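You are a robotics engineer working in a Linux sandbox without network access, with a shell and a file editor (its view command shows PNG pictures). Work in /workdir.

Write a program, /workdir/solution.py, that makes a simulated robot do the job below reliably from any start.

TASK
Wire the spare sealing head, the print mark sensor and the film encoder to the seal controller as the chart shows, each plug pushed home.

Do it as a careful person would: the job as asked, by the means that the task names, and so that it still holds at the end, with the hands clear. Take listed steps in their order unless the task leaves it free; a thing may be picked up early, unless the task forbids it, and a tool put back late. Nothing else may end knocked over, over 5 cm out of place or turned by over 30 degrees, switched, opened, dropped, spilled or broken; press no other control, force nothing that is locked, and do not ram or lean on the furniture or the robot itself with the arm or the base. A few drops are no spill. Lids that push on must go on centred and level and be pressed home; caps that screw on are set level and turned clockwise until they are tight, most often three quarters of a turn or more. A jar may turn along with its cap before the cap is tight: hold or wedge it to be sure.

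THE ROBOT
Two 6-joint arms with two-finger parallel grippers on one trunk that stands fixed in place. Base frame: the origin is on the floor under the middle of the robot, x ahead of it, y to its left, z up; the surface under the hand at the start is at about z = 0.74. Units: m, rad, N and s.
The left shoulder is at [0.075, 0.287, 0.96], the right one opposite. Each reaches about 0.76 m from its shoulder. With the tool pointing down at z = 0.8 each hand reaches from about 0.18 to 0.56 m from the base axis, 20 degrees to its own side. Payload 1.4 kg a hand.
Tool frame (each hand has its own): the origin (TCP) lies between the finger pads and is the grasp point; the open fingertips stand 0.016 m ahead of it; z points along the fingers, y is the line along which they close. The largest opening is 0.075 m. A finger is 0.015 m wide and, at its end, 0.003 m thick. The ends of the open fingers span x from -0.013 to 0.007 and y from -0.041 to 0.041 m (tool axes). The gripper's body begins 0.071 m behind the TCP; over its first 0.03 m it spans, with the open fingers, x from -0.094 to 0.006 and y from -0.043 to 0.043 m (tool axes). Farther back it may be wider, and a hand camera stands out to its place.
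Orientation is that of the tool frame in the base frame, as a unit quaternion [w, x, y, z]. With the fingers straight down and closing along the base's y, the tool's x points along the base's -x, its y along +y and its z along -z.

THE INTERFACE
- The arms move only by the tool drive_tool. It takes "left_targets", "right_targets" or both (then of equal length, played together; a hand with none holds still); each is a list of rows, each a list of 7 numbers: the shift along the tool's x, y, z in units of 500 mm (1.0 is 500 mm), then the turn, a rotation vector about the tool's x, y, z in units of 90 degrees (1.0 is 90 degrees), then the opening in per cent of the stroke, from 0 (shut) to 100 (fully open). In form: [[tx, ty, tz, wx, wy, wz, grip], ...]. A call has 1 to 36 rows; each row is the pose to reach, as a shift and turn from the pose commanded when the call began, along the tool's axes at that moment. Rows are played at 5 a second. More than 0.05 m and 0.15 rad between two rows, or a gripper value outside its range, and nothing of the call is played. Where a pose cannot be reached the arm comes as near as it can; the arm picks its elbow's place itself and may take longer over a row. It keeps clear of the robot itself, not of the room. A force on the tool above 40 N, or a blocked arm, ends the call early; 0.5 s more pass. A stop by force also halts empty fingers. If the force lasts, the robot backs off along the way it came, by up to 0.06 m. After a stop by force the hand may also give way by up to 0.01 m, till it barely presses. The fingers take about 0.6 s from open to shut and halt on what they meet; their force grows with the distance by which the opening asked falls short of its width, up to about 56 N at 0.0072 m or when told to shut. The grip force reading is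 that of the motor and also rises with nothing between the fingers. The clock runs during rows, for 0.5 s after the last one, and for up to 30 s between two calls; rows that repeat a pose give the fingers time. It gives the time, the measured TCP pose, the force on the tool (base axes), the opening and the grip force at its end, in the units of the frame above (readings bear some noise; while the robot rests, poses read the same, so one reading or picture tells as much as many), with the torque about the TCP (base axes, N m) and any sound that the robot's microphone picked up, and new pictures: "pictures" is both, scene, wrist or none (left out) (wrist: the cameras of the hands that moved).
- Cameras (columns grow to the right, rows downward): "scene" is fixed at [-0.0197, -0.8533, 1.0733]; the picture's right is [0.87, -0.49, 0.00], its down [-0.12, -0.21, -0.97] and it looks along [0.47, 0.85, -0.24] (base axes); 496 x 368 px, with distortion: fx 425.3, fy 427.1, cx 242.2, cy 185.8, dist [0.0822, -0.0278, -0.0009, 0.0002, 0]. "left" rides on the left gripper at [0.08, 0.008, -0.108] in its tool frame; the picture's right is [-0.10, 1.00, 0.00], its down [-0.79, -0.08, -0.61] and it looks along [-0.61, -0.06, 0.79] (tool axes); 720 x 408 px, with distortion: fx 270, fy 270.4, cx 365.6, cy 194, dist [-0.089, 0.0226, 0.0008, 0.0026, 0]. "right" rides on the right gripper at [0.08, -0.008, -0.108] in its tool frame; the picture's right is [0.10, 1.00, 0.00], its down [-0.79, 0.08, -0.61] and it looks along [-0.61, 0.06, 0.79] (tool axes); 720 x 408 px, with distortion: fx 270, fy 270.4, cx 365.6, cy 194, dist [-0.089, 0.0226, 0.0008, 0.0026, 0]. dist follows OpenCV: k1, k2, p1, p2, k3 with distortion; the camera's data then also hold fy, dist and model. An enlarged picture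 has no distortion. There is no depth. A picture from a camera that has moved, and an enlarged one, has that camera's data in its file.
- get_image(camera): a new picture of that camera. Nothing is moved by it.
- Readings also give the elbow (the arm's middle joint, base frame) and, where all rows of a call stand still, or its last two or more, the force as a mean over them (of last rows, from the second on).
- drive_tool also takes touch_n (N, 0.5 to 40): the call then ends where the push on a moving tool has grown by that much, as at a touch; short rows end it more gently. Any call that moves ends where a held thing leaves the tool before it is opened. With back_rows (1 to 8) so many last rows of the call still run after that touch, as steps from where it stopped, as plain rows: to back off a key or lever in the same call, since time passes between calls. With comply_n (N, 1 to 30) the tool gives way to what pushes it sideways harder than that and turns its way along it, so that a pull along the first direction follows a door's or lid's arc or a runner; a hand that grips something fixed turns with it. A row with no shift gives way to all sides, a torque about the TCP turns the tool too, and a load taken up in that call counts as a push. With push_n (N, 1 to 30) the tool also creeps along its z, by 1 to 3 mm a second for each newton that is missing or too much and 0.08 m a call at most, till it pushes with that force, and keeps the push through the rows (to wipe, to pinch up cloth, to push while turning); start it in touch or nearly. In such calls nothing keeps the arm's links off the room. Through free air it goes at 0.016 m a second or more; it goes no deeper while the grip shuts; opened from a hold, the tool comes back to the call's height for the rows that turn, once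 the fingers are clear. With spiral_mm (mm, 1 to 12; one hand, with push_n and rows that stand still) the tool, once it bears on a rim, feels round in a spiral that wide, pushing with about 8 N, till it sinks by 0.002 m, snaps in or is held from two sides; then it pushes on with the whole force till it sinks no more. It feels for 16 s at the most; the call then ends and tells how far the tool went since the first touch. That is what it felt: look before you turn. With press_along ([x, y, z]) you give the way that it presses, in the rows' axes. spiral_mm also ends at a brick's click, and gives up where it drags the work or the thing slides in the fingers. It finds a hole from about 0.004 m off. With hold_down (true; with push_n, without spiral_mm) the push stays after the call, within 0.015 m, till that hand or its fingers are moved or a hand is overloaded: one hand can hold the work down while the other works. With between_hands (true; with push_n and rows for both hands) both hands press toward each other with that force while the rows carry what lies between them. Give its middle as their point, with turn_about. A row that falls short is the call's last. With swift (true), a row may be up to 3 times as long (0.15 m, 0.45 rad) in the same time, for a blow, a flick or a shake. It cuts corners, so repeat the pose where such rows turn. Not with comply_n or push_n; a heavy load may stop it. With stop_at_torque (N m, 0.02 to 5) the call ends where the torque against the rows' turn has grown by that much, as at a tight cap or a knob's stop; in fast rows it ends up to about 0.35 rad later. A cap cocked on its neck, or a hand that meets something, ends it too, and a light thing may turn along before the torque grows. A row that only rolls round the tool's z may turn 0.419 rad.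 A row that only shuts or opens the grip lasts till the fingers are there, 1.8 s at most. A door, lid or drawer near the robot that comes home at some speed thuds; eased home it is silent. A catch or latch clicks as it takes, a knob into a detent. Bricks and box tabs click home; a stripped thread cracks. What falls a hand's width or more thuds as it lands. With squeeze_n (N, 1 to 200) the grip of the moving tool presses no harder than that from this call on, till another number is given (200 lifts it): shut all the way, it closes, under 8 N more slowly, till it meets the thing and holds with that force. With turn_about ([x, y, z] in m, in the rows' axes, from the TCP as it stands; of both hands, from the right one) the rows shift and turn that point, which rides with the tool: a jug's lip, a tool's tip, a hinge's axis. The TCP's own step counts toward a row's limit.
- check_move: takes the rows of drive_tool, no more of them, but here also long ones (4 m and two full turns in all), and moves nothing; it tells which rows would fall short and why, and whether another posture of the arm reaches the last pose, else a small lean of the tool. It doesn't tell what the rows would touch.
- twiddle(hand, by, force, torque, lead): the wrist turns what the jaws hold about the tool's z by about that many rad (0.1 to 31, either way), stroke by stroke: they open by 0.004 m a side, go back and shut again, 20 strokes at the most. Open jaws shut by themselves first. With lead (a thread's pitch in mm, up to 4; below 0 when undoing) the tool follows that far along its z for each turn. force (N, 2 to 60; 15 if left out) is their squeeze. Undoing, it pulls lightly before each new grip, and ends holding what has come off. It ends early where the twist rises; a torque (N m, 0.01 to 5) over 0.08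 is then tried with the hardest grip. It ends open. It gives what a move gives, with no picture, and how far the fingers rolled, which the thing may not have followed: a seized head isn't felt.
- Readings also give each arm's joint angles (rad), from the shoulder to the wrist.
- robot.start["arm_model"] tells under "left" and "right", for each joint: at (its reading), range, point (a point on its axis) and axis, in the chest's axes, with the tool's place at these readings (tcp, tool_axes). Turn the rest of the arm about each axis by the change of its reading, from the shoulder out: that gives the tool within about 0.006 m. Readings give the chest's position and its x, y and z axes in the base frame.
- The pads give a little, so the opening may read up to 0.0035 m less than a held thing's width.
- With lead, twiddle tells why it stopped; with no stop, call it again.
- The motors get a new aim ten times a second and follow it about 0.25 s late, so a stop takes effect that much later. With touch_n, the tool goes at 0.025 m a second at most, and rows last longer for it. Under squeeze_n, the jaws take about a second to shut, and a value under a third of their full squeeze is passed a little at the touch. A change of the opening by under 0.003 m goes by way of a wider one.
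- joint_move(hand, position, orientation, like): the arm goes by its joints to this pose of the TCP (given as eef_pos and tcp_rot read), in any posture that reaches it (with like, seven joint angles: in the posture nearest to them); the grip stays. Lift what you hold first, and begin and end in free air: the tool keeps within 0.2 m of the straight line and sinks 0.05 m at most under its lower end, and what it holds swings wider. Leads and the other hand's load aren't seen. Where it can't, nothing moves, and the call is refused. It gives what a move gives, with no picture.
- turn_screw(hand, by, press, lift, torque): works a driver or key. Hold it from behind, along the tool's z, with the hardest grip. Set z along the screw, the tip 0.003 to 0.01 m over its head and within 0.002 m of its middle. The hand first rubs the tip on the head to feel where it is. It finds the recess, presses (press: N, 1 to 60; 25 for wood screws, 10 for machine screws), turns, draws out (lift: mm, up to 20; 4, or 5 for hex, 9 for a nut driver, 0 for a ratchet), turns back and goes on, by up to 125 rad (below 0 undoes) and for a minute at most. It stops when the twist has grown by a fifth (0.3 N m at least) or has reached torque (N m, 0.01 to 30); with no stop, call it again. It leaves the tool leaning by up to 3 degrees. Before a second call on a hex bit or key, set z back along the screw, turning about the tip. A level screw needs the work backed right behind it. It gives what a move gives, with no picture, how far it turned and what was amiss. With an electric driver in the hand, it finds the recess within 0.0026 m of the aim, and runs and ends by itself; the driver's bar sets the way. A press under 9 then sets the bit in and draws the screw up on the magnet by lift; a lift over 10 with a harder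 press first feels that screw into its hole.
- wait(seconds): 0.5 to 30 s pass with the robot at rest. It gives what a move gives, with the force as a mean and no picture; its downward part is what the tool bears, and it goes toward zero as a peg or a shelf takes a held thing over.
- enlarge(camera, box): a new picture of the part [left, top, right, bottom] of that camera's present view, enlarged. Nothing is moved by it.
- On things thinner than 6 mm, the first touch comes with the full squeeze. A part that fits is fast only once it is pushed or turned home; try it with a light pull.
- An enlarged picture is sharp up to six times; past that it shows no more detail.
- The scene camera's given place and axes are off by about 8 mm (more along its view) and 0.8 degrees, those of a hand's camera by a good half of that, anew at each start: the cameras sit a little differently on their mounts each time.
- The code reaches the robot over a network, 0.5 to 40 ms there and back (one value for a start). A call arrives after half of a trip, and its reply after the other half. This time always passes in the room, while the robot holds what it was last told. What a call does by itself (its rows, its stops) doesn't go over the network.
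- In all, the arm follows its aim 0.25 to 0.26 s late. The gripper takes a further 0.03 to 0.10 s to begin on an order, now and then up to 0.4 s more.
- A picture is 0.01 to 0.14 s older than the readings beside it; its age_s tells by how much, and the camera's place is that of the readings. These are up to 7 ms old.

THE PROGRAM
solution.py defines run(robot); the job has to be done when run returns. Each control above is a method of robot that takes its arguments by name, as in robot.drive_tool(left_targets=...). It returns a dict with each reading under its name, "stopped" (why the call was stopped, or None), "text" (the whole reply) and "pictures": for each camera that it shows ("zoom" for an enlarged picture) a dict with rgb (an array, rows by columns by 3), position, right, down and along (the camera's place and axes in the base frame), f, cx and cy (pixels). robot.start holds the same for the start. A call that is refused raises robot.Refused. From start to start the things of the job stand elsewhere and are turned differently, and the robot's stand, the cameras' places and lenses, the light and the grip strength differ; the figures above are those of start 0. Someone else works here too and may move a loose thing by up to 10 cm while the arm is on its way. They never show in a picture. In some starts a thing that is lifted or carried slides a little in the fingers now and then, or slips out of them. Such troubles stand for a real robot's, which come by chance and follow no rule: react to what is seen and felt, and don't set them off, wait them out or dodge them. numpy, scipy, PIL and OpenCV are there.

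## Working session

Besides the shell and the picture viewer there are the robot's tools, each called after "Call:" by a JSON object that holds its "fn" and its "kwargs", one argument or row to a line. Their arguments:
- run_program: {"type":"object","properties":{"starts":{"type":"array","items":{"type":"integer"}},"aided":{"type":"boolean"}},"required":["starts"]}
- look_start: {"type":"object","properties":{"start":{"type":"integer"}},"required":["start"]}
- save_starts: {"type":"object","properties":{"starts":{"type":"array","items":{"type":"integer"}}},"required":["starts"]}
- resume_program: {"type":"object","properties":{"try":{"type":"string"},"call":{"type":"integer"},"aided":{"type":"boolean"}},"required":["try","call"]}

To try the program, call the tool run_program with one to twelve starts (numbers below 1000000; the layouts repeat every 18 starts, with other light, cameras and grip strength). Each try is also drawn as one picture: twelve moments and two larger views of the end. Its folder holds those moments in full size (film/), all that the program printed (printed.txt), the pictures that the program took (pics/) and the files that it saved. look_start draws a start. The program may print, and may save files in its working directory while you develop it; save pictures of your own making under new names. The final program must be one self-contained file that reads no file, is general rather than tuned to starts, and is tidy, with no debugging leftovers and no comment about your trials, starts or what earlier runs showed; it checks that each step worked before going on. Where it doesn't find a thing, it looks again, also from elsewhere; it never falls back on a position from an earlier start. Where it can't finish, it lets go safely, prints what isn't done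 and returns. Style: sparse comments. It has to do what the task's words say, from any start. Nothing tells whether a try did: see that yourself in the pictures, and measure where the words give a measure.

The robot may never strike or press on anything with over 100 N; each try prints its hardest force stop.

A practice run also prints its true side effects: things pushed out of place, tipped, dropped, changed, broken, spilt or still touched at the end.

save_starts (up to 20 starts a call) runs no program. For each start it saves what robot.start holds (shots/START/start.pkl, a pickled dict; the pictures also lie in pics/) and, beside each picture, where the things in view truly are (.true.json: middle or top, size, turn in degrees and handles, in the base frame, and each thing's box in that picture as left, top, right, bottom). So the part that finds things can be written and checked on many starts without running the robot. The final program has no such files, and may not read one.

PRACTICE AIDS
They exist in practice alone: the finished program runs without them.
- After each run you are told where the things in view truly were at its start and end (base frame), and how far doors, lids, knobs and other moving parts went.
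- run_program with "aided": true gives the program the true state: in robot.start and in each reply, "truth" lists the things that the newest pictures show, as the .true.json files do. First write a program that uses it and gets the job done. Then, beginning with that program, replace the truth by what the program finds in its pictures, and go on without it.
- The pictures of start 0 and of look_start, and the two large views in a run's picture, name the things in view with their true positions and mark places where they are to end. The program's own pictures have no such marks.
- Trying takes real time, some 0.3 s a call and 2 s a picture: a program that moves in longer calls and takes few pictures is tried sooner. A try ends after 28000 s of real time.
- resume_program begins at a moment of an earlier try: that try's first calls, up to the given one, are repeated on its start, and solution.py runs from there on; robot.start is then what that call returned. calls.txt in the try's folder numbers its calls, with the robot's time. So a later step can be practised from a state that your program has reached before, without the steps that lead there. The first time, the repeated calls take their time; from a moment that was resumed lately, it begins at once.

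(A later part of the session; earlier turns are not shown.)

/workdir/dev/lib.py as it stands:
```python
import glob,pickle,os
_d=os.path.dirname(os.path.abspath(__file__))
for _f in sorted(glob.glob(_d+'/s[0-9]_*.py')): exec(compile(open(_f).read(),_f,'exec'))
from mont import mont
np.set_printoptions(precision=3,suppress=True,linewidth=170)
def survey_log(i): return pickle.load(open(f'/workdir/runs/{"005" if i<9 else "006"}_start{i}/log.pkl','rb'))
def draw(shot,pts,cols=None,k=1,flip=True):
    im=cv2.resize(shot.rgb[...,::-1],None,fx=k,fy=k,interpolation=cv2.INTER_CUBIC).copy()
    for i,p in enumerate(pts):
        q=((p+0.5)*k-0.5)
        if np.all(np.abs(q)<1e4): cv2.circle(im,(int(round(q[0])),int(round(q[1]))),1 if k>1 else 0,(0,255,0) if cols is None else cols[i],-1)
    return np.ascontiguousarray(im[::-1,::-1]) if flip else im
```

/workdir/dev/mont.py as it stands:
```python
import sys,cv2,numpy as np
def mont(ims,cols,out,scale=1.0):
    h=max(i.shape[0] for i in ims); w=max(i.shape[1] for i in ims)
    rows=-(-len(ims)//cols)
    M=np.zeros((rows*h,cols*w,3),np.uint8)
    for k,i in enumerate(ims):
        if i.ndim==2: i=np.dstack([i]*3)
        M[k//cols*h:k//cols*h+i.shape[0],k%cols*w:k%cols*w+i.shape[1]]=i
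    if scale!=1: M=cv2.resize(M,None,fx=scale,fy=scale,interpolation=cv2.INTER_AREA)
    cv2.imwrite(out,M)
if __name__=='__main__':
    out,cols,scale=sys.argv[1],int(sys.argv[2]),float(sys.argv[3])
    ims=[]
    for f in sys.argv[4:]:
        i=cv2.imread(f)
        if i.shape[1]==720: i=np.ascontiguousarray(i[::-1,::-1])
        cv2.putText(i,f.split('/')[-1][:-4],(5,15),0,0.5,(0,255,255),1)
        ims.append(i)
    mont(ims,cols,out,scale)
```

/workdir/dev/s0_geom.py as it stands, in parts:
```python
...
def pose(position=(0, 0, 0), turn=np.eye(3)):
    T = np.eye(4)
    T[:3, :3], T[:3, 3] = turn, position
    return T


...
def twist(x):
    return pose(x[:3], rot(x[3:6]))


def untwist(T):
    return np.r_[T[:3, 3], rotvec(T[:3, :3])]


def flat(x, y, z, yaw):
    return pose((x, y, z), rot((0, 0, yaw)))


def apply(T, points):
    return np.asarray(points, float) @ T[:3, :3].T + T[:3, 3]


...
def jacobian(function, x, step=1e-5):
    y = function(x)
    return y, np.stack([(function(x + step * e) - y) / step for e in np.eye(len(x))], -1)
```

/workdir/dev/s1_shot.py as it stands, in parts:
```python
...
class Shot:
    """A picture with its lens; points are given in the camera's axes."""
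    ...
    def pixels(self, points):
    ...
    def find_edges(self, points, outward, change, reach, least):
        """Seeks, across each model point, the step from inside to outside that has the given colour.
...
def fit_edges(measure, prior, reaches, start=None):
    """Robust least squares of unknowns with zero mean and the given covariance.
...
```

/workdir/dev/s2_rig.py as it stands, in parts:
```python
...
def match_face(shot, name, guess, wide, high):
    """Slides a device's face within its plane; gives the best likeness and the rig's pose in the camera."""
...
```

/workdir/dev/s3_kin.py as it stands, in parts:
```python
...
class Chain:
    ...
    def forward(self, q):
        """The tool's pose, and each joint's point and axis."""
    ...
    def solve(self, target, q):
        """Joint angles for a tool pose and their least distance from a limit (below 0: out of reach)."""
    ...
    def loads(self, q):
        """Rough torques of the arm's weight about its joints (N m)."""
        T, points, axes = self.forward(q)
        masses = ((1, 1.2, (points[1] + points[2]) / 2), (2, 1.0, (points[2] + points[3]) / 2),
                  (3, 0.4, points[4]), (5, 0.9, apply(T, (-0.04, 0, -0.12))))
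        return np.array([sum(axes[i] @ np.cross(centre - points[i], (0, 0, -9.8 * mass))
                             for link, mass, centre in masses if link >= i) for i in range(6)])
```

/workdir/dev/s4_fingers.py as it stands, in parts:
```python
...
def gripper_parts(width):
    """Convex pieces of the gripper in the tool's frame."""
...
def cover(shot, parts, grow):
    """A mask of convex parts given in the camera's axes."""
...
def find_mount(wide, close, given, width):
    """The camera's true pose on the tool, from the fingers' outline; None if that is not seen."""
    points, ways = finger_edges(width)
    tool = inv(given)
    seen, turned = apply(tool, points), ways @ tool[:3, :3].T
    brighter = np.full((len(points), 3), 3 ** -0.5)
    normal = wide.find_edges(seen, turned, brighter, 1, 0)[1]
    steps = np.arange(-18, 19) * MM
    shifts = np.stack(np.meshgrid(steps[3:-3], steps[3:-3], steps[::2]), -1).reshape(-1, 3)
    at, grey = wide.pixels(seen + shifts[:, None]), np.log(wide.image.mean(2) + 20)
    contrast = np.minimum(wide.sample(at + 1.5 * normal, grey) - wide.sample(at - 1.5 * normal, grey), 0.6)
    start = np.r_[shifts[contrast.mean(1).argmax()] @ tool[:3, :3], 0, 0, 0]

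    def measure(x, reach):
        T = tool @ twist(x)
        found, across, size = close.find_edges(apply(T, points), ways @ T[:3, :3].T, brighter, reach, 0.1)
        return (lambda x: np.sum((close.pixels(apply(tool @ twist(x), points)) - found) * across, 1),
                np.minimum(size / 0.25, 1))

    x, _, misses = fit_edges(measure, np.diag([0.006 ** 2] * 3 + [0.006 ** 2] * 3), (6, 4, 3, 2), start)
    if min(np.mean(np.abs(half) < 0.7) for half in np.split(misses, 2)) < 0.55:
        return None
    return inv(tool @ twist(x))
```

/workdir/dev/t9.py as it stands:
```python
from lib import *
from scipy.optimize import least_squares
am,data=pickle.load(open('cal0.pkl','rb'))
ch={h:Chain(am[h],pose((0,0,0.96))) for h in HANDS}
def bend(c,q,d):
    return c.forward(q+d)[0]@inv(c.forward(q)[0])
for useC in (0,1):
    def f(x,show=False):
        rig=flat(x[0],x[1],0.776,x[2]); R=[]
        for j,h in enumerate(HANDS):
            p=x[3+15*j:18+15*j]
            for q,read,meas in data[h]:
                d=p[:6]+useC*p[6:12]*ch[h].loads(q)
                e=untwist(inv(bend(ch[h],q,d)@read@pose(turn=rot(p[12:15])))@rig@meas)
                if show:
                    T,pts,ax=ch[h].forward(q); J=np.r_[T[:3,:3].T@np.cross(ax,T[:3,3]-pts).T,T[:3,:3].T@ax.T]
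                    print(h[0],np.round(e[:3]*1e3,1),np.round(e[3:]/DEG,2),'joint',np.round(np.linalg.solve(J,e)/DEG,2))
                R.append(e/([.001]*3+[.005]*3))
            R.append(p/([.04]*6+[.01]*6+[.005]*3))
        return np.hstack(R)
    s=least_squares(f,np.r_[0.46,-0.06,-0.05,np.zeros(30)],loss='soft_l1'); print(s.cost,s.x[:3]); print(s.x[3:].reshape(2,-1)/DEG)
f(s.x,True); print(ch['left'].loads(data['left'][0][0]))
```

```bash
cd /workdir/dev; sed -i 's/np.split(misses, 2)) < 0.55/np.split(misses, 2)) < 0.3/' s4_fingers.py; python3 t8.py && python3 t9.py
```

```text
[-0.845 -3.96   2.993  3.419  2.138 -0.884]
[-1.301 -0.543  5.783  0.188  2.347  1.272]
left 0.76 442 488 [ 0.452 -0.06   0.766] [ 2.2  1.2 -4.3]
left 0.77 428 472 [ 0.449 -0.066  0.774] [ 1.   1.8 -4.9]
left 0.69 222 509 [ 0.464 -0.063  0.778] [ 0.8  0.3 -0.6]
left 0.70 558 612 [ 0.456 -0.062  0.769] [ 2.2  1.4 -4.5]
left 0.54 569 644 [ 0.454 -0.066  0.775] [ 1.   1.9 -4.9]
left 0.75 730 889 [ 0.454 -0.065  0.776] [ 0.7  1.2 -4.7]
left 0.54 256 456 [ 0.47  -0.068  0.772] [ 2.1 11.4 -6.1]
left 0.67 420 484 [ 0.464 -0.066  0.779] [ 1.   1.9 -5. ]
left 0.76 202 348 [ 0.445 -0.067  0.789] [-0.8 -1.5 -7.4]
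left 0.51 289 574 [ 0.473 -0.065  0.776] [ 1.9  9.1 -6.3]
left 0.63 531 616 [ 0.469 -0.066  0.781] [ 0.9  1.9 -4.9]
left 0.38 734 873 [ 0.468 -0.065  0.781] [ 0.7  1.3 -4.7]
right 0.51 231 445 [ 0.477 -0.066  0.766] [ 1.4 15.1 -5.6]
right 0.66 526 617 [ 0.468 -0.067  0.773] [ 2.2  4.3 -2.2]
right 0.42 577 704 [ 0.465 -0.065  0.771] [ 1.8  4.6 -2.5]
right 0.40 229 365 [ 0.473 -0.064  0.772] [ 0.6  2.2 -7.7]
right 0.54 435 511 [ 0.47  -0.065  0.776] [ 2.5  3.9 -2.2]
right 0.50 600 727 [ 0.466 -0.063  0.773] [ 2.2  4.  -2.2]
right 0.59 163 289 [ 0.459 -0.072  0.785] [ 1.2 -6.4 -5.9]
right 0.61 493 595 [ 0.474 -0.063  0.784] [ 3.2  3.  -2.1]
right 0.69 251 398 [ 0.465 -0.063  0.782] [ 1.2  1.7 -4.5]
right 0.87 272 424 [ 0.488 -0.06   0.781] [ 2.2  2.3 -5. ]
right 0.85 240 405 [ 0.488 -0.062  0.786] [ 2.   2.2 -4.7]
right 0.67 451 486 [ 0.475 -0.058  0.784] [ 3.2  2.9 -1.9]
left 0.34 130 189 [ 0.483 -0.094  0.769] [ 0.1 13.3 -5.2]
left 0.40 434 468 [ 0.465 -0.068  0.775] [ 2.2  1.3 -4.5]
left 0.32 113 209 [ 0.496 -0.074  0.772] [ 1.3  3.1 -0.2]
left 0.66 506 563 [ 0.466 -0.061  0.784] [-0.5  1.4 -4.8]
left 0.64 228 409 [ 0.472 -0.063  0.774] [ 1.9  9.9 -5.6]
left 0.51 87 257 [ 0.479 -0.067  0.784] [ 0.   0.1 -1.2]
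left 0.60 226 244 [ 0.448 -0.064  0.783] [-0.4  1.3 -4.9]
left 0.69 260 265 [ 0.448 -0.063  0.765] [ 2.1  1.3 -4.6]
left 0.64 382 522 [ 0.452 -0.066  0.78 ] [ 0.2  0.1 -4.7]
left 0.36 126 168 [ 0.502 -0.074  0.753] [3.2 5.7 3.9]
left 0.54 356 368 [ 0.447 -0.069  0.762] [ 2.1  0.9 -4.5]
left 0.34 109 242 [ 0.518 -0.11   0.757] [-0.1 -1.2 -0.1]
36.41905075130275 [ 0.48  -0.06   0.008]
[[-0.219 -0.296  0.698 -1.138  0.643  4.977  0.     0.     0.     0.    -0.    -0.    -0.011 -0.647  0.01 ]
 [ 1.781 -0.391  0.631 -2.301  3.76  -1.685 -0.     0.     0.    -0.     0.     0.    -0.068 -0.385 -0.033]]
27.62499925765863 [ 0.478 -0.059  0.009]
[[-0.153 -1.888  1.159 -1.677  0.794  5.07   0.     0.142  0.07   0.486 -0.209 -0.     0.071 -0.504  0.022]
 [ 2.034 -1.374  0.704 -2.564  3.887 -1.442  0.     0.087  0.102  0.003 -0.119 -0.    -0.101 -0.243 -0.056]]
l [-0.6 -1.  -0.8] [0.2  0.06 0.16] joint [ 0.08 -0.1  -0.18  0.33 -0.17 -0.09]
l [-0.4  0.3 -0.1] [ 0.15  0.24 -0.18] joint [-0.23  0.06 -0.15  0.16 -0.31 -0.03]
l [-0.5  0.3 -0.2] [ 0.01 -0.12  0.02] joint [-0.05 -0.1   0.07 -0.1   0.01 -0.09]
l [-0.6  0.4  0.4] [ 0.07  0.09 -0.11] joint [-0.19  0.06 -0.02 -0.06 -0.15 -0.08]
l [-0.3 -1.3  0.1] [-0.14 -0.09  0.19] joint [ 0.33 -0.05  0.09 -0.15  0.21  0.13]
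l [-0.1  0.3  1. ] [-0.07 -0.14 -0.19] joint [-0.    0.03  0.17 -0.21  0.16  0.19]
l [-0.2  0.3  1.3] [-0.04 -0.21 -0.12] joint [-0.    0.01  0.28 -0.34  0.21  0.1 ]
l [ 0.8 -2.   1.2] [-0.57 -0.21  0.27] joint [ 0.57  0.17  0.06 -0.21  0.75  0.27]
l [0.4 0.4 1.3] [-0.34  0.08  0.18] joint [ 0.02  0.38 -0.28  0.21  0.23 -0.05]
l [ 0.1 -0.5 -1.3] [-0.03 -0.3   0.07] joint [ 0.12 -0.36  0.33 -0.22  0.17  0.05]
l [ 0.1 -0.3 -0.9] [ 0.27 -0.01 -0.04] joint [-0.07 -0.14 -0.    0.12 -0.26 -0.03]
l [-0.3  1.  -0.7] [ 0.15 -0.04 -0.11] joint [-0.26 -0.18  0.04  0.08 -0.27 -0.13]
l [ 0.3 -0.3 -1.9] [ 0.13  0.68 -0.06] joint [-0.05 -0.36 -0.55  1.58 -0.17  0.02]
r [ 0.1  0.7 -0.1] [ 0.22 -0.11 -0.22] joint [ 0.24 -0.03  0.05 -0.06  0.3   0.01]
r [-0.2 -0.4  0.4] [-0.03 -0.36  0.02] joint [ 0.06 -0.2   0.44 -0.44  0.31  0.04]
r [-0.1  0.5 -0. ] [ 0.01 -0.07 -0.2 ] joint [ 0.11 -0.03  0.03 -0.07  0.05 -0.09]
r [-1.4 -0.1  0.3] [0.12 0.02 0.11] joint [-0.16  0.2  -0.34  0.22  0.03 -0.03]
r [ 0.   0.6 -0.2] [-0.21  0.03 -0.04] joint [ 0.   -0.   -0.05  0.12 -0.2  -0.04]
r [ 0.1 -0.5 -0.3] [-0.27  0.19  0.27] joint [-0.27 -0.09  0.06  0.04 -0.39  0.01]
[ 0.     6.346  3.942  0.778 -0.027 -0.   ]
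```

```bash
cd /workdir/dev; cat > s6_hand.py <<'EOF'


# ---------------------------------------------------------------- a hand and what is known of its errors

# A hand's errors: joint offsets, give under the arm's weight, the camera's turn, and slack that changes with motion.
SLACK = 0.22 * DEG
ERROR_SPREAD = np.r_[np.array([1.5, 1.5, 1.5, 3.5, 3.5, 3.5, 0.15, 0.15, 0.5, 0.4, 0.4, 0.4]) * DEG, [SLACK] * 6]


class Estimate:
    """A Kalman filter of the rig's place (x, y, yaw) and both hands' errors."""

    def __init__(self):
        self.x = np.r_[0.5, 0, 0, np.zeros(36)]
        self.P = np.diag(np.r_[0.1, 0.15, 0.3, ERROR_SPREAD, ERROR_SPREAD] ** 2)

    def rig(self, x=None):
        x = self.x if x is None else x
        return flat(x[0], x[1], TABLE + SOCKET_Z * MM, x[2])

    def forget_slack(self, part, kept):
        keep = np.ones(len(self.x))
        keep[part.stop - 6:part.stop] = kept
        self.x, self.P = self.x * keep, self.P * np.outer(keep, keep) + np.diag((1 - keep ** 2) * SLACK ** 2)

    def update(self, predict, information, evidence):
        """Takes in a measurement of predict(x) in information form."""
        x, before = self.x.copy(), np.linalg.inv(self.P)
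        for _ in range(3):
            y, J = jacobian(predict, x)
            H = before + J.T @ information @ J
            x = x + np.linalg.solve(H, J.T @ (evidence - information @ y) - before @ (x - self.x))
        self.x, self.P = x, np.linalg.inv(H)


class Hand:
    def __init__(self, robot, name, estimate):
        self.robot, self.name, self.estimate = robot, name, estimate
        self.side = 1 if name == "left" else -1
        self.part = slice(3, 21) if name == "left" else slice(21, 39)
        start = robot.start
        self.chain = Chain(start["arm_model"][name], pose(start["chest position"]))
        self.q = self.chain.at
        self.note(start)
        self.given = self.mount = inv(self.read) @ Shot(start["pictures"][name]).read
        self.command, self.opening = self.read, 100.0

    def note(self, reply):
        w, x, y, z = reply[self.name + "_tcp_rot"]
        self.read = pose(reply[self.name + "_eef_pos"], Rotation.from_quat([x, y, z, w]).as_matrix())
        q = np.array(reply[self.name + "_joint angles"])[JOINTS]
        self.estimate.forget_slack(self.part, np.exp(-np.abs(q - self.q) / 0.15))
        self.q, self.width = q, reply[self.name + "_width"]
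        self.force = np.array(reply[self.name + "_force"])

    def bend(self, q, x=None, slack=1.0):
        """What turns a pose as read at these joint angles into the true one."""
        e = (self.estimate.x if x is None else x)[self.part]
        extra = e[:6] + slack * e[12:]
        extra[1:4] += e[6:9] * self.chain.loads(q)[1:4]
        return self.chain.forward(q + extra)[0] @ inv(self.chain.forward(q)[0])

    def tool(self, x=None):
        return self.bend(self.q, x) @ self.read

    def camera_on_tool(self, x=None):
        return pose(turn=rot((self.estimate.x if x is None else x)[self.part][9:12])) @ self.mount

    def camera(self, x=None):
        return self.tool(x) @ self.camera_on_tool(x)

    def reading_for(self, target):
        """The reading at which the tool is truly at the target, the joint angles there and their room."""
        q, wanted = self.q, target
        for _ in range(2):
            q, room = self.chain.solve(wanted, q)
            if room < -0.9:
                break
            wanted = inv(self.bend(q, slack=np.exp(-np.abs(q - self.q) / 0.15))) @ target
        return wanted, q, room

    # ------------------------------------------------------------ moving

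    def drive(self, rows, **options):
        reply = self.robot.drive_tool(**{self.name + "_targets": [[float(v) for v in row] for row in rows]}, **options)
        self.note(reply)
        return reply

    def row(self, target):
        shift, turn = np.split(untwist(inv(self.command) @ target), 2)
        return [*(shift / 0.5), *(turn / (np.pi / 2)), self.opening]

    def follow(self, poses, step=0.04, turn=0.12, rest=1, **options):
        """Commands the tool along straight lines through poses given as readings."""
        path, last = [], self.command
        for target in poses:
            change = untwist(inv(last) @ target)
            count = int(max(np.linalg.norm(change[:3]) / step, np.linalg.norm(change[3:]) / turn)) + 1
            path += [last @ twist(change * k / count) for k in range(1, count + 1)]
            last = target
        path += [last] * rest
        for first in range(0, len(path), 24):
            piece = path[first:first + 24]
            reply = self.drive([self.row(T) for T in piece], **options)
            self.command = self.read if reply["stopped"] else piece[-1]
            if reply["stopped"]:
                break
        return reply

    def go(self, *targets, **options):
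        return self.follow([self.reading_for(T)[0] for T in targets], **options)

    # ------------------------------------------------------------ looking

    def shot(self, picture):
        shot = Shot(picture)
        shot.hidden = cover(shot, [apply(inv(self.mount), part) for part in gripper_parts(self.width)], 3)
        return shot

    def look(self):
        shot = self.shot(self.robot.get_image(camera=self.name)["pictures"][self.name])
        self.read = shot.read @ inv(self.given)
        return shot

    def zoom(self, wide, point, times):
        """An enlarged picture round a point given in the camera's axes."""
        size = wide.size / times
        corner = np.clip(wide.pixels(np.asarray(point)) - size / 2, 0, wide.size - size)
        box = [int(round(v)) for v in (*corner, *(corner + size))]
        return self.shot(self.robot.enlarge(camera=self.name, box=box)["pictures"]["zoom"])

    def rig_seen(self, x=None):
        return inv(self.camera(x)) @ self.estimate.rig(x)

    def fit_rig(self, shots, guess, prior, reaches):
        def measure(x, reach):
            T = guess @ twist(x)
            found = [shot.find_edges(apply(T, FACE_POINTS), FACE_WAYS @ T[:3, :3].T, FACE_STEPS, reach, FACE_LEAST)
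                     for shot in shots]

            def residuals(x):
                points = apply(guess @ twist(x), FACE_POINTS)
                return np.hstack([np.sum((s.pixels(points) - f[0]) * f[1], 1) for s, f in zip(shots, found)])
            return residuals, np.hstack([np.minimum(f[2] / 0.2, 1) for f in found])

        x, covariance, misses = fit_edges(measure, prior, reaches)
        return x, covariance, np.sum(np.abs(misses) < 0.6), np.sum(np.isfinite(misses))

    def sight_rig(self, shots, guess=None, doubt=1.0):
        """Corrects the estimate by the socket faces in the pictures; tells how many edge points agreed."""
        self.estimate.forget_slack(self.part, 0.9)
        if guess is None:
            guess = self.rig_seen()
            J = jacobian(lambda x: untwist(inv(guess) @ self.rig_seen(x)), self.estimate.x)[1]
            prior = doubt ** 2 * (J @ self.estimate.P @ J.T + np.diag([3e-4 ** 2] * 3 + [1e-3 ** 2] * 3))
        else:
            prior = np.diag([0.02 ** 2] * 3 + [0.1 ** 2] * 3)
        best = None
        for reaches in ((3, 2, 2), (7, 5, 3, 2, 2), (12, 9, 6, 4, 3, 2, 2)):
            fit = self.fit_rig(shots, guess, prior, reaches)
            best = fit if best is None or fit[2] > best[2] else best
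            if best[2] > 0.85 * best[3]:
                break
        x, covariance, agreed, found = best
        if agreed < max(40, 0.62 * found):
            return 0
        H = np.linalg.inv(covariance)
        self.estimate.update(lambda x: untwist(inv(guess) @ self.rig_seen(x)), H - np.linalg.inv(prior), H @ x)
        return agreed

    def seek_rig(self, wide):
        """Finds the rig without a close guess."""
        seen, middle = inv(self.camera()), self.estimate.rig()
        name = "head" if self.side > 0 else "encoder"
        y = DEVICES[name]["y"] * MM
        matches = [match_face(wide, name, seen @ flat(x, middle[1, 3] + y, middle[2, 3], yaw) @ pose((0, -y, 0)), 90, 35)
                   for x in 0.25 + 0.18 * 1.07 ** np.arange(11) for yaw in np.arange(-18, 19, 6) * DEG]
        for _, guess in sorted(matches, key=lambda m: -m[0])[:4]:
            pivot = pose((0, y, 0))
            _, guess = max((match_face(wide, "controller", guess @ pivot @ twist((0, 0, 0, roll, 0, yaw)) @ inv(pivot), 15, 6)
                            for yaw in np.arange(-10, 11, 2.5) * DEG for roll in (-0.05, 0, 0.05)), key=lambda m: m[0])
            if self.sight_rig([wide], guess) > 0:
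                return True
        return False
EOF
cat > replay.py <<'EOF'
from lib import *
class Fake:
    def __init__(s,start): s.start=start
EOF
cat > t10.py <<'EOF'
from replay import *
import time
for i in range(18):
    L=survey_log(i); est=Estimate(); t0=time.time(); txt=''
    for j,h in enumerate(HANDS):
        H=Hand(Fake(L[0][2]),h,est); o=L[1][2]; H.note(o)
        w=Shot(dict(o['pictures'][h],rgb=np.max([L[k][2]['pictures'][h]['rgb'] for k in (0,1,4)],0)))
        H.mount=find_mount(w,Shot(L[2+j][2]['pictures']['zoom']),H.given,H.width)
        H.note(L[4][2]); s=H.shot(L[4][2]['pictures'][h]); ok=H.seek_rig(s); n=H.sight_rig([s,H.shot(L[5+j][2]['pictures']['zoom'])])
        H.note(L[1][2]); s=H.shot(L[1][2]['pictures'][h]); a=H.tool(); n2=H.sight_rig([s]); d=untwist(inv(a)@H.tool())
        H.note(L[0][2]); s=H.shot(L[0][2]['pictures'][h]); a=H.tool(); n3=H.sight_rig([s]); d3=untwist(inv(a)@H.tool())
        txt+=f' {ok} {n} {n2} {np.linalg.norm(d[:3])*1e3:.1f} {n3} {np.linalg.norm(d3[:3])*1e3:.1f} {np.round(est.x[H.part][:6]/DEG,1)}'
    print(i,'%.0fs'%(time.time()-t0),est.x[:2],round(est.x[2]/DEG,1),txt)
    pickle.dump(est.x,open(f'est{i}.pkl','wb'))
EOF
python3 t10.py
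```

```text
0 10s [ 0.483 -0.06 ] 0.4  True 1034 489 5.6 417 2.0 [ 0.2 -0.4  0.7 -1.7  1.   4.6] True 1226 469 3.0 447 0.4 [ 1.7 -0.1  0.1 -2.6  3.6 -1.7]
1 10s [ 0.5  -0.02] 5.8  True 1081 471 1.7 426 1.3 [-0.1  0.5  0.5  1.9  1.7 -0.8] True 580 0 0.0 0 0.0 [ 2.7 -0.9  2.7 -6.2  1.  -8. ]
2 10s [0.499 0.002] -4.8  True 472 0 0.0 0 0.0 [ 0.1  1.1  1.  -3.8  5.5 -1.3] True 1089 485 8.1 526 1.4 [-4.6 -0.7  0.9 -0.5  1.1  1.7]
3 11s [0.469 0.039] -0.2  True 1201 486 2.9 500 1.1 [ 0.  -0.2  0.3  0.5  3.6  1.5] True 1127 490 4.2 469 0.9 [ 0.3 -0.   0.6  0.7  1.3  1.6]
4 12s [0.481 0.049] 1.2  True 1255 448 2.1 443 0.8 [-0.  -0.2  0.4 -0.5  2.1 -0. ] True 1104 443 1.2 483 0.7 [ 2.2 -0.7  0.4 -4.1  1.9  0.5]
5 10s [ 0.519 -0.019] -1.4  True 1365 420 3.6 462 1.0 [-0.  -0.1  0.2 -0.9  0.9 -2.7] True 1348 458 5.1 468 0.5 [-0.8  0.2  0.7  1.7  1.1  2. ]
6 9s [ 0.536 -0.066] 7.8  True 916 0 0.0 0 0.0 [ 2.2  0.7  0.3 -2.1 -2.6 -5.7] True 500 0 0.0 0 0.0 [  4.6  -1.1   5.8 -11.3   2.4  -6.5]
7 10s [0.578 0.058] 8.2  True 1348 392 4.9 397 0.7 [-0.   0.1  0.1 -2.2  0.5 -2.4] True 504 0 0.0 0 0.0 [  2.1   0.1   6.  -16.    0.4 -14.5]
8 10s [ 0.485 -0.135] -3.3  True 460 0 0.0 0 0.0 [-0.   0.2  0.2 -0.5  3.1 -1. ] True 1257 592 4.0 522 2.3 [-2.9  0.1  0.1 -0.3  1.4 -0.2]
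9 10s [ 0.503 -0.038] 3.4  True 1104 494 2.0 411 2.2 [-0.   0.1 -0.  -1.2 -0.4  2.7] True 616 0 0.0 0 0.0 [ 1.5 -0.6  2.1 -4.4  1.3 -6.5]
10 10s [0.507 0.046] 1.0  True 1281 614 2.1 548 0.9 [ 0.1 -0.3 -0.2 -6.6  2.1  0.5] True 592 0 0.0 0 0.0 [-2.   0.4  1.  -3.4  0.4 -6.7]
11 11s [0.479 0.   ] 1.5  True 1200 360 2.1 380 0.9 [-0.1  0.   0.4  0.3  1.  -2. ] True 1148 549 1.3 538 0.7 [ 1.9 -0.7  0.4 -3.5  1.6  3.8]
12 10s [ 0.527 -0.069] -0.8  True 1303 484 3.3 373 2.7 [-0.2 -0.1  0.3 -2.3 -2.   0.3] True 1330 439 3.4 402 0.7 [-0.3 -0.4  0.7 -0.8  2.1 -0.2]
13 9s [0.506 0.037] 0.5  True 698 0 0.0 320 7.9 [-0.  -0.5  0.4 -1.1 -4.   2.7] True 1265 432 5.5 356 2.4 [ 0.2 -0.8  1.5  2.1  1.2 -1.1]
14 10s [ 0.519 -0.055] 0.6  True 1230 438 1.4 306 2.8 [-0.1 -0.3  0.9  1.3  0.5 -1.9] True 1297 393 2.0 379 1.8 [ 0.4 -0.3  0.8 -0.3  0.5  4. ]
15 10s [ 0.521 -0.063] -0.2  True 1223 477 1.5 426 1.5 [-0.   0.   0.4  0.2 -0.2  0.1] True 1309 430 1.8 426 1.5 [ 0.2  0.1  0.4  0.4  1.1 -2.2]
16 9s [0.469 0.049] 0.8  True 1289 443 3.1 422 1.2 [-0.1  0.   0.5  1.8  1.5 -0.1] True 1095 464 0.7 446 1.9 [ 0.2 -0.2  0.6 -0.2 -1.4  4.4]
17 9s [0.533 0.042] 0.5  True 1335 457 1.5 470 2.2 [-0.   0.2 -0.7 -0.8  0.4 -0.7] True 1296 495 1.1 475 0.9 [ 1.7 -0.4  0.2 -3.2  3.1 -0.5]
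```

```bash
cd /workdir/dev; ls -la; cat s0_geom.py s1_shot.py s2_rig.py
```

```text
total 220
drwxr-xr-x 2 agent agent 4096 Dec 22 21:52 .
drwxr-xr-x 8 agent agent 4096 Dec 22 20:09 ..
-rw-r--r-- 1 agent agent 3130 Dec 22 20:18 base.py
-rw-r--r-- 1 agent agent 9455 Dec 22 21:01 cal0.pkl
-rw-r--r-- 1 agent agent 1278 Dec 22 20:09 e1.py
-rw-r--r-- 1 agent agent 1429 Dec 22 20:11 e2.py
-rw-r--r-- 1 agent agent  423 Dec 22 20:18 e3.py
-rw-r--r-- 1 agent agent  463 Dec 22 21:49 est0.pkl
-rw-r--r-- 1 agent agent  463 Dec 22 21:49 est1.pkl
-rw-r--r-- 1 agent agent  463 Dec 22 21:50 est10.pkl
-rw-r--r-- 1 agent agent  463 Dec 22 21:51 est11.pkl
-rw-r--r-- 1 agent agent  463 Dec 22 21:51 est12.pkl
-rw-r--r-- 1 agent agent  463 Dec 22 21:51 est13.pkl
-rw-r--r-- 1 agent agent  463 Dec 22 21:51 est14.pkl
-rw-r--r-- 1 agent agent  463 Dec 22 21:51 est15.pkl
-rw-r--r-- 1 agent agent  463 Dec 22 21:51 est16.pkl
-rw-r--r-- 1 agent agent  463 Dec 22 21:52 est17.pkl
-rw-r--r-- 1 agent agent  463 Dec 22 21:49 est2.pkl
-rw-r--r-- 1 agent agent  463 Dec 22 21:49 est3.pkl
-rw-r--r-- 1 agent agent  463 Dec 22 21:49 est4.pkl
-rw-r--r-- 1 agent agent  463 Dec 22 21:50 est5.pkl
-rw-r--r-- 1 agent agent  463 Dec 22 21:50 est6.pkl
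-rw-r--r-- 1 agent agent  463 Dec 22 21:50 est7.pkl
-rw-r--r-- 1 agent agent  463 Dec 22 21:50 est8.pkl
-rw-r--r-- 1 agent agent  463 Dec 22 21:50 est9.pkl
-rw-r--r-- 1 agent agent  747 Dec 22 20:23 lib.py
-rw-r--r-- 1 agent agent  794 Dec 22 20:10 mont.py
-rw-r--r-- 1 agent agent 1547 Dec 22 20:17 rect.py
-rw-r--r-- 1 agent agent   71 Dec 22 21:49 replay.py
-rw-r--r-- 1 agent agent 6109 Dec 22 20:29 rig0.pkl
-rw-r--r-- 1 agent agent 6109 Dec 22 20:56 rig1.pkl
-rw-r--r-- 1 agent agent 1650 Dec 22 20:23 s0_geom.py
-rw-r--r-- 1 agent agent 4377 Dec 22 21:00 s1_shot.py
-rw-r--r-- 1 agent agent 5048 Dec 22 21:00 s2_rig.py
-rw-r--r-- 1 agent agent 2280 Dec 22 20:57 s3_kin.py
-rw-r--r-- 1 agent agent 3326 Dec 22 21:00 s4_fingers.py
-rw-r--r-- 1 agent agent 8575 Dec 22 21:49 s6_hand.py
-rw-r--r-- 1 agent agent  356 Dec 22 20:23 t1.py
-rw-r--r-- 1 agent agent 1020 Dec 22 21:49 t10.py
-rw-r--r-- 1 agent agent 2270 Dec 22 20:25 t2.py
-rw-r--r-- 1 agent agent 3487 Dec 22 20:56 t3.py
-rw-r--r-- 1 agent agent 1759 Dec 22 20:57 t4.py
-rw-r--r-- 1 agent agent 2174 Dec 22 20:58 t5.py
-rw-r--r-- 1 agent agent  573 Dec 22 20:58 t6.py
-rw-r--r-- 1 agent agent 3133 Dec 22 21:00 t7.py
-rw-r--r-- 1 agent agent 1888 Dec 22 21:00 t8.py
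-rw-r--r-- 1 agent agent 1130 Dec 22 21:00 t9.py
"""Wires the sealing head, the mark sensor and the encoder to the seal controller.

The arms' readings are degrees off, so every step is steered by the hand's camera:
edge models of the socket faces, the plugs and the fingertips are fitted to its pictures.
"""
import cv2
import numpy as np
from scipy.spatial.transform import Rotation

TABLE = 0.74
MM = 0.001
DEG = np.pi / 180
HANDS = ("left", "right")
COLOURS = ("red", "green", "blue", "yellow")


# ---------------------------------------------------------------- poses

def rot(vector):
    return cv2.Rodrigues(np.array(vector, float))[0]


def rotvec(matrix):
    return Rotation.from_matrix(matrix).as_rotvec()


def pose(position=(0, 0, 0), turn=np.eye(3)):
    T = np.eye(4)
    T[:3, :3], T[:3, 3] = turn, position
    return T


def inv(T):
    return pose(-T[:3, :3].T @ T[:3, 3], T[:3, :3].T)


def twist(x):
    return pose(x[:3], rot(x[3:6]))


def untwist(T):
    return np.r_[T[:3, 3], rotvec(T[:3, :3])]


def flat(x, y, z, yaw):
    return pose((x, y, z), rot((0, 0, yaw)))


def apply(T, points):
    return np.asarray(points, float) @ T[:3, :3].T + T[:3, 3]


def unit(v):
    return v / (np.linalg.norm(v, axis=-1, keepdims=True) + 1e-12)


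def heading(T):
    return np.arctan2(T[1, 0], T[0, 0])


def wrap(angle):
    return (angle + np.pi) % (2 * np.pi) - np.pi


def leaning(tilt):
    """The tool's axes with the fingers pointing down and, by tilt, along +x."""
    return rot((0, -tilt, 0)) @ np.diag([-1.0, 1.0, -1.0])


def jacobian(function, x, step=1e-5):
    y = function(x)
    return y, np.stack([(function(x + step * e) - y) / step for e in np.eye(len(x))], -1)


# ---------------------------------------------------------------- pictures

class Shot:
    """A picture with its lens; points are given in the camera's axes."""

    def __init__(self, picture):
        self.rgb = picture["rgb"]
        self.image = cv2.GaussianBlur(self.rgb.astype(np.float32), (0, 0), 0.7)
        self.light = cv2.GaussianBlur((self.rgb.astype(np.float32) / 255) ** 2.2, (0, 0), 0.7)
        self.size = np.array(self.rgb.shape[1::-1])
        self.f = np.array([picture["f"], picture.get("fy", picture["f"])])
        self.centre = np.array([picture["cx"], picture["cy"]])
        self.dist = np.array(picture.get("dist", np.zeros(5)), float)
        self.hidden = np.zeros(self.rgb.shape[:2], np.uint8)
        axes = np.stack([picture[k] for k in ("right", "down", "along")], 1)
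        self.read = pose(picture["position"], Rotation.from_matrix(axes).as_matrix())

    def pixels(self, points):
        depth = np.maximum(points[..., 2], 1e-3)
        x, y = np.clip(points[..., 0] / depth, -3, 3), np.clip(points[..., 1] / depth, -3, 3)
        k1, k2, p1, p2, k3 = self.dist
        r = x * x + y * y
        g = 1 + r * (k1 + r * (k2 + r * k3))
        u = x * g + 2 * p1 * x * y + p2 * (r + 2 * x * x)
        v = y * g + 2 * p2 * x * y + p1 * (r + 2 * y * y)
        return np.stack([u, v], -1) * self.f + self.centre

    def rays(self, pixels):
        K = np.array([[self.f[0], 0, self.centre[0]], [0, self.f[1], self.centre[1]], [0, 0, 1]])
        xy = cv2.undistortPoints(np.array(pixels, float).reshape(-1, 1, 2), K, self.dist)[:, 0]
        return np.c_[xy, np.ones(len(xy))]

    def inside(self, pixels, margin=2):
        return np.all((pixels >= margin) & (pixels <= self.size - 1 - margin), -1)

    def sample(self, pixels, image=None):
        image = self.image if image is None else image
        count = pixels.size // 2
        grid = np.resize(pixels.astype(np.float32), (count // 1000 + 1, 1000, 2))
        out = cv2.remap(image, grid, None, cv2.INTER_LINEAR, borderMode=cv2.BORDER_REPLICATE)
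        return out.reshape((-1,) + image.shape[2:])[:count].reshape(pixels.shape[:-1] + image.shape[2:])

    def find_edges(self, points, outward, change, reach, least):
        """Seeks, across each model point, the step from inside to outside that has the given colour.

        Gives the pixel found, the outward direction in the picture and the step's relative size.
        """
        at = self.pixels(points)
        along = unit(self.pixels(points + 1e-4 * outward[:, 1]) - at)
        normal = along[:, ::-1] * [1, -1]
        normal *= np.sign(np.sum(normal * (self.pixels(points + 1e-4 * outward[:, 0]) - at), 1))[:, None]
        offsets = np.arange(-reach - 2, reach + 3)
        line = at[:, None] + offsets[:, None] * normal[:, None]
        profile = sum(self.sample(line + k * along[:, None], self.light) for k in (-1, 0, 1)) / 3
        step = np.einsum("nkc,nc->nk", profile[:, 2:] - profile[:, :-2], change)
        peak = (step[:, 1:-1] >= step[:, :-2]) & (step[:, 1:-1] > step[:, 2:])
        size = 0.5 * step[:, 1:-1] / (profile[:, 2:-2].mean(2) + 0.01)
        best = np.argmax(size * peak * np.exp(-0.5 * (offsets[2:-2] / (reach + 0.5)) ** 2), 1)
        rows = np.arange(len(at))
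        a, b, c = (step[rows, best + k] for k in range(3))
        shift = offsets[best + 2] + np.clip(0.5 * (a - c) / np.minimum(a - 2 * b + c, -1e-9), -0.5, 0.5)
        good = peak[rows, best] & (size[rows, best] > least) & self.inside(at) & (self.sample(at, self.hidden) == 0)
        return at + shift[:, None] * normal, normal, size[rows, best] * good


def fit_edges(measure, prior, reaches, start=None):
    """Robust least squares of unknowns with zero mean and the given covariance.

    measure(x, reach) gives a function of x for the pixel residuals, and their weights.
    """
    information = np.linalg.inv(prior)
    x = np.zeros(len(prior)) if start is None else start.copy()
    for reach in reaches:
        residuals, weights = measure(x, reach)
        for scale in (0.6, 0.35, 0.25):
            r, J = jacobian(residuals, x)
            w = weights / (1 + (r / max(0.6, scale * reach)) ** 2) ** 2
            H = J.T @ (J * w[:, None]) + information
            x = x - np.linalg.solve(H, J.T @ (w * r) + information @ x)
    return x, np.linalg.inv(H), np.where(weights > 0, residuals(x), np.inf)


# ---------------------------------------------------------------- the devices

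# The rig's frame lies on the controller's face at socket height: x into it, y to the left, z up. Sizes in mm.
SOCKET_Z = 36.0
PAINT = {"red": (160, 35, 35), "green": (40, 105, 55), "blue": (40, 75, 150), "yellow": (185, 140, 30),
         "white": (165, 163, 158), "plate": (140, 140, 140), "grey": (95, 97, 100), "black": (35, 35, 35)}
DEVICES = {
    "head": dict(paint="red", y=260, half=74, top=60, sockets={"red": 295, "green": 225}),
    "controller": dict(paint="white", y=0, half=146, top=40,
                       sockets={"green": 105, "red": 35, "blue": -35, "yellow": -105}),
    "sensor": dict(paint="black", y=-212, half=34, top=60, sockets={"yellow": -212}),
    "encoder": dict(paint="grey", y=-314.7, half=38, top=65, sockets={"blue": -314.7}),
}
HOLES = {"red": ((-9.5, 9.5), 3.1), "green": ((0,), 2.4), "yellow": ((0,), 3.45)}
SLOT = (6.8, 4.85)


def face_edges():
    """Edge points of the faces: places, outward and tangent directions, colour steps, least sizes."""
    rows = []

    def add(y, z, ny, nz, inner, outer):
        change = np.square(PAINT[outer]) - np.square(PAINT[inner])
        size = np.linalg.norm(change)
        if size > 1000:
            rows.append((0, y * MM, z * MM, 0, ny, nz, 0, -nz, ny, *(change / size), min(0.08, size / 400000)))

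    def oblong(y, half, low, high, inner, below, beside, above, inset=0.0):
        for t in np.linspace(inset + 1 - half, half - inset - 1, int(half * 0.6) + 1):
            if below:
                add(y + t, low, 0, -1, inner, below)
            if above:
                add(y + t, high, 0, 1, inner, above)
        for t in np.linspace(low + inset + 1, high - inset - 1, int((high - low) * 0.4) + 1):
            for side in (-1, 1):
                add(y + side * half, t, side, 0, inner, beside)

    for device in DEVICES.values():
        body = device["paint"]
        for colour, y in device["sockets"].items():
            oblong(y, 24, -15.8, 16.1, "plate", body, body, None, 2.5)
            oblong(y, 28, 18.2, 21.2, colour, body, body, "white")
            oblong(y, 28, 21.2, 33.85, "white", None, body, body)
            if colour == "blue":
                oblong(y, SLOT[0], -SLOT[1], SLOT[1], "black", "plate", "plate", "plate")
                continue
            centres, radius = HOLES[colour]
            for centre in centres:
                for a in np.arange(12) * 30 * DEG:
                    add(y + centre + radius * np.cos(a), radius * np.sin(a), np.cos(a), np.sin(a), "black", "plate")
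    rows = np.array(rows)
    return rows[:, :3], rows[:, 3:9].reshape(-1, 2, 3), rows[:, 9:12], rows[:, 12]


def relief(image, valid):
    """Local contrast of a face drawn at 2 mm a pixel, with the colours stressed."""
    image, valid = np.log(image + 12), valid.astype(np.float32)
    image = (image + 2 * (image - image.mean(2, keepdims=True))) * valid[..., None]
    fine, coarse = (cv2.GaussianBlur(image, (0, 0), s) / (cv2.GaussianBlur(valid, (0, 0), s)[..., None] + 1e-4)
                    for s in (1, 5))
    return (fine - coarse) * valid[..., None]


def face_drawing(device):
    y, z = np.meshgrid(np.arange(device["half"], -device["half"], -0.5) - 0.25, np.arange(36, -36, -0.5) - 0.25)
    image = np.zeros(y.shape + (3,), np.float32) + np.float32(PAINT[device["paint"]])
    for colour, middle in device["sockets"].items():
        d = np.abs(y + device["y"] - middle)
        image[(d < 24) & (np.abs(z) < 16)] = PAINT["plate"]
        image[(d < 28) & (z > 18) & (z < 34)] = PAINT["white"]
        image[(d < 28) & (z > 18) & (z < 21)] = PAINT[colour]
        image[(d < (13 if colour == "yellow" else 23)) & (z > 23) & (z < 31)] = PAINT["grey"]
        if colour == "blue":
            image[(d < SLOT[0]) & (np.abs(z) < SLOT[1])] = PAINT["black"]
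        else:
            image[np.hypot(d - HOLES[colour][0][-1], z) < HOLES[colour][1]] = PAINT["black"]
    image = cv2.resize(image, None, fx=0.25, fy=0.25, interpolation=cv2.INTER_AREA)
    return relief(image, np.ones(image.shape[:2]))


FACE_POINTS, FACE_WAYS, FACE_STEPS, FACE_LEAST = face_edges()
DRAWINGS = {name: face_drawing(device) for name, device in DEVICES.items()}


def match_face(shot, name, guess, wide, high):
    """Slides a device's face within its plane; gives the best likeness and the rig's pose in the camera."""
    drawing = DRAWINGS[name]
    rows, columns = drawing.shape[0] + 2 * high, drawing.shape[1] + 2 * wide
    y, z = np.meshgrid(DEVICES[name]["y"] + columns - 1 - 2 * np.arange(columns), rows - 1 - 2 * np.arange(rows))
    at = shot.pixels(apply(guess, np.stack([0 * y, y, z], -1) * MM))
    view = relief(shot.sample(at), shot.inside(at) & (shot.sample(at, shot.hidden) == 0))
    view += np.random.default_rng(0).normal(0, 0.02, view.shape).astype(np.float32)
    _, likeness, _, (i, j) = cv2.minMaxLoc(cv2.matchTemplate(view, drawing, cv2.TM_CCOEFF_NORMED))
    return likeness, guess @ pose((0, 2 * (wide - i) * MM, 2 * (high - j) * MM))
```

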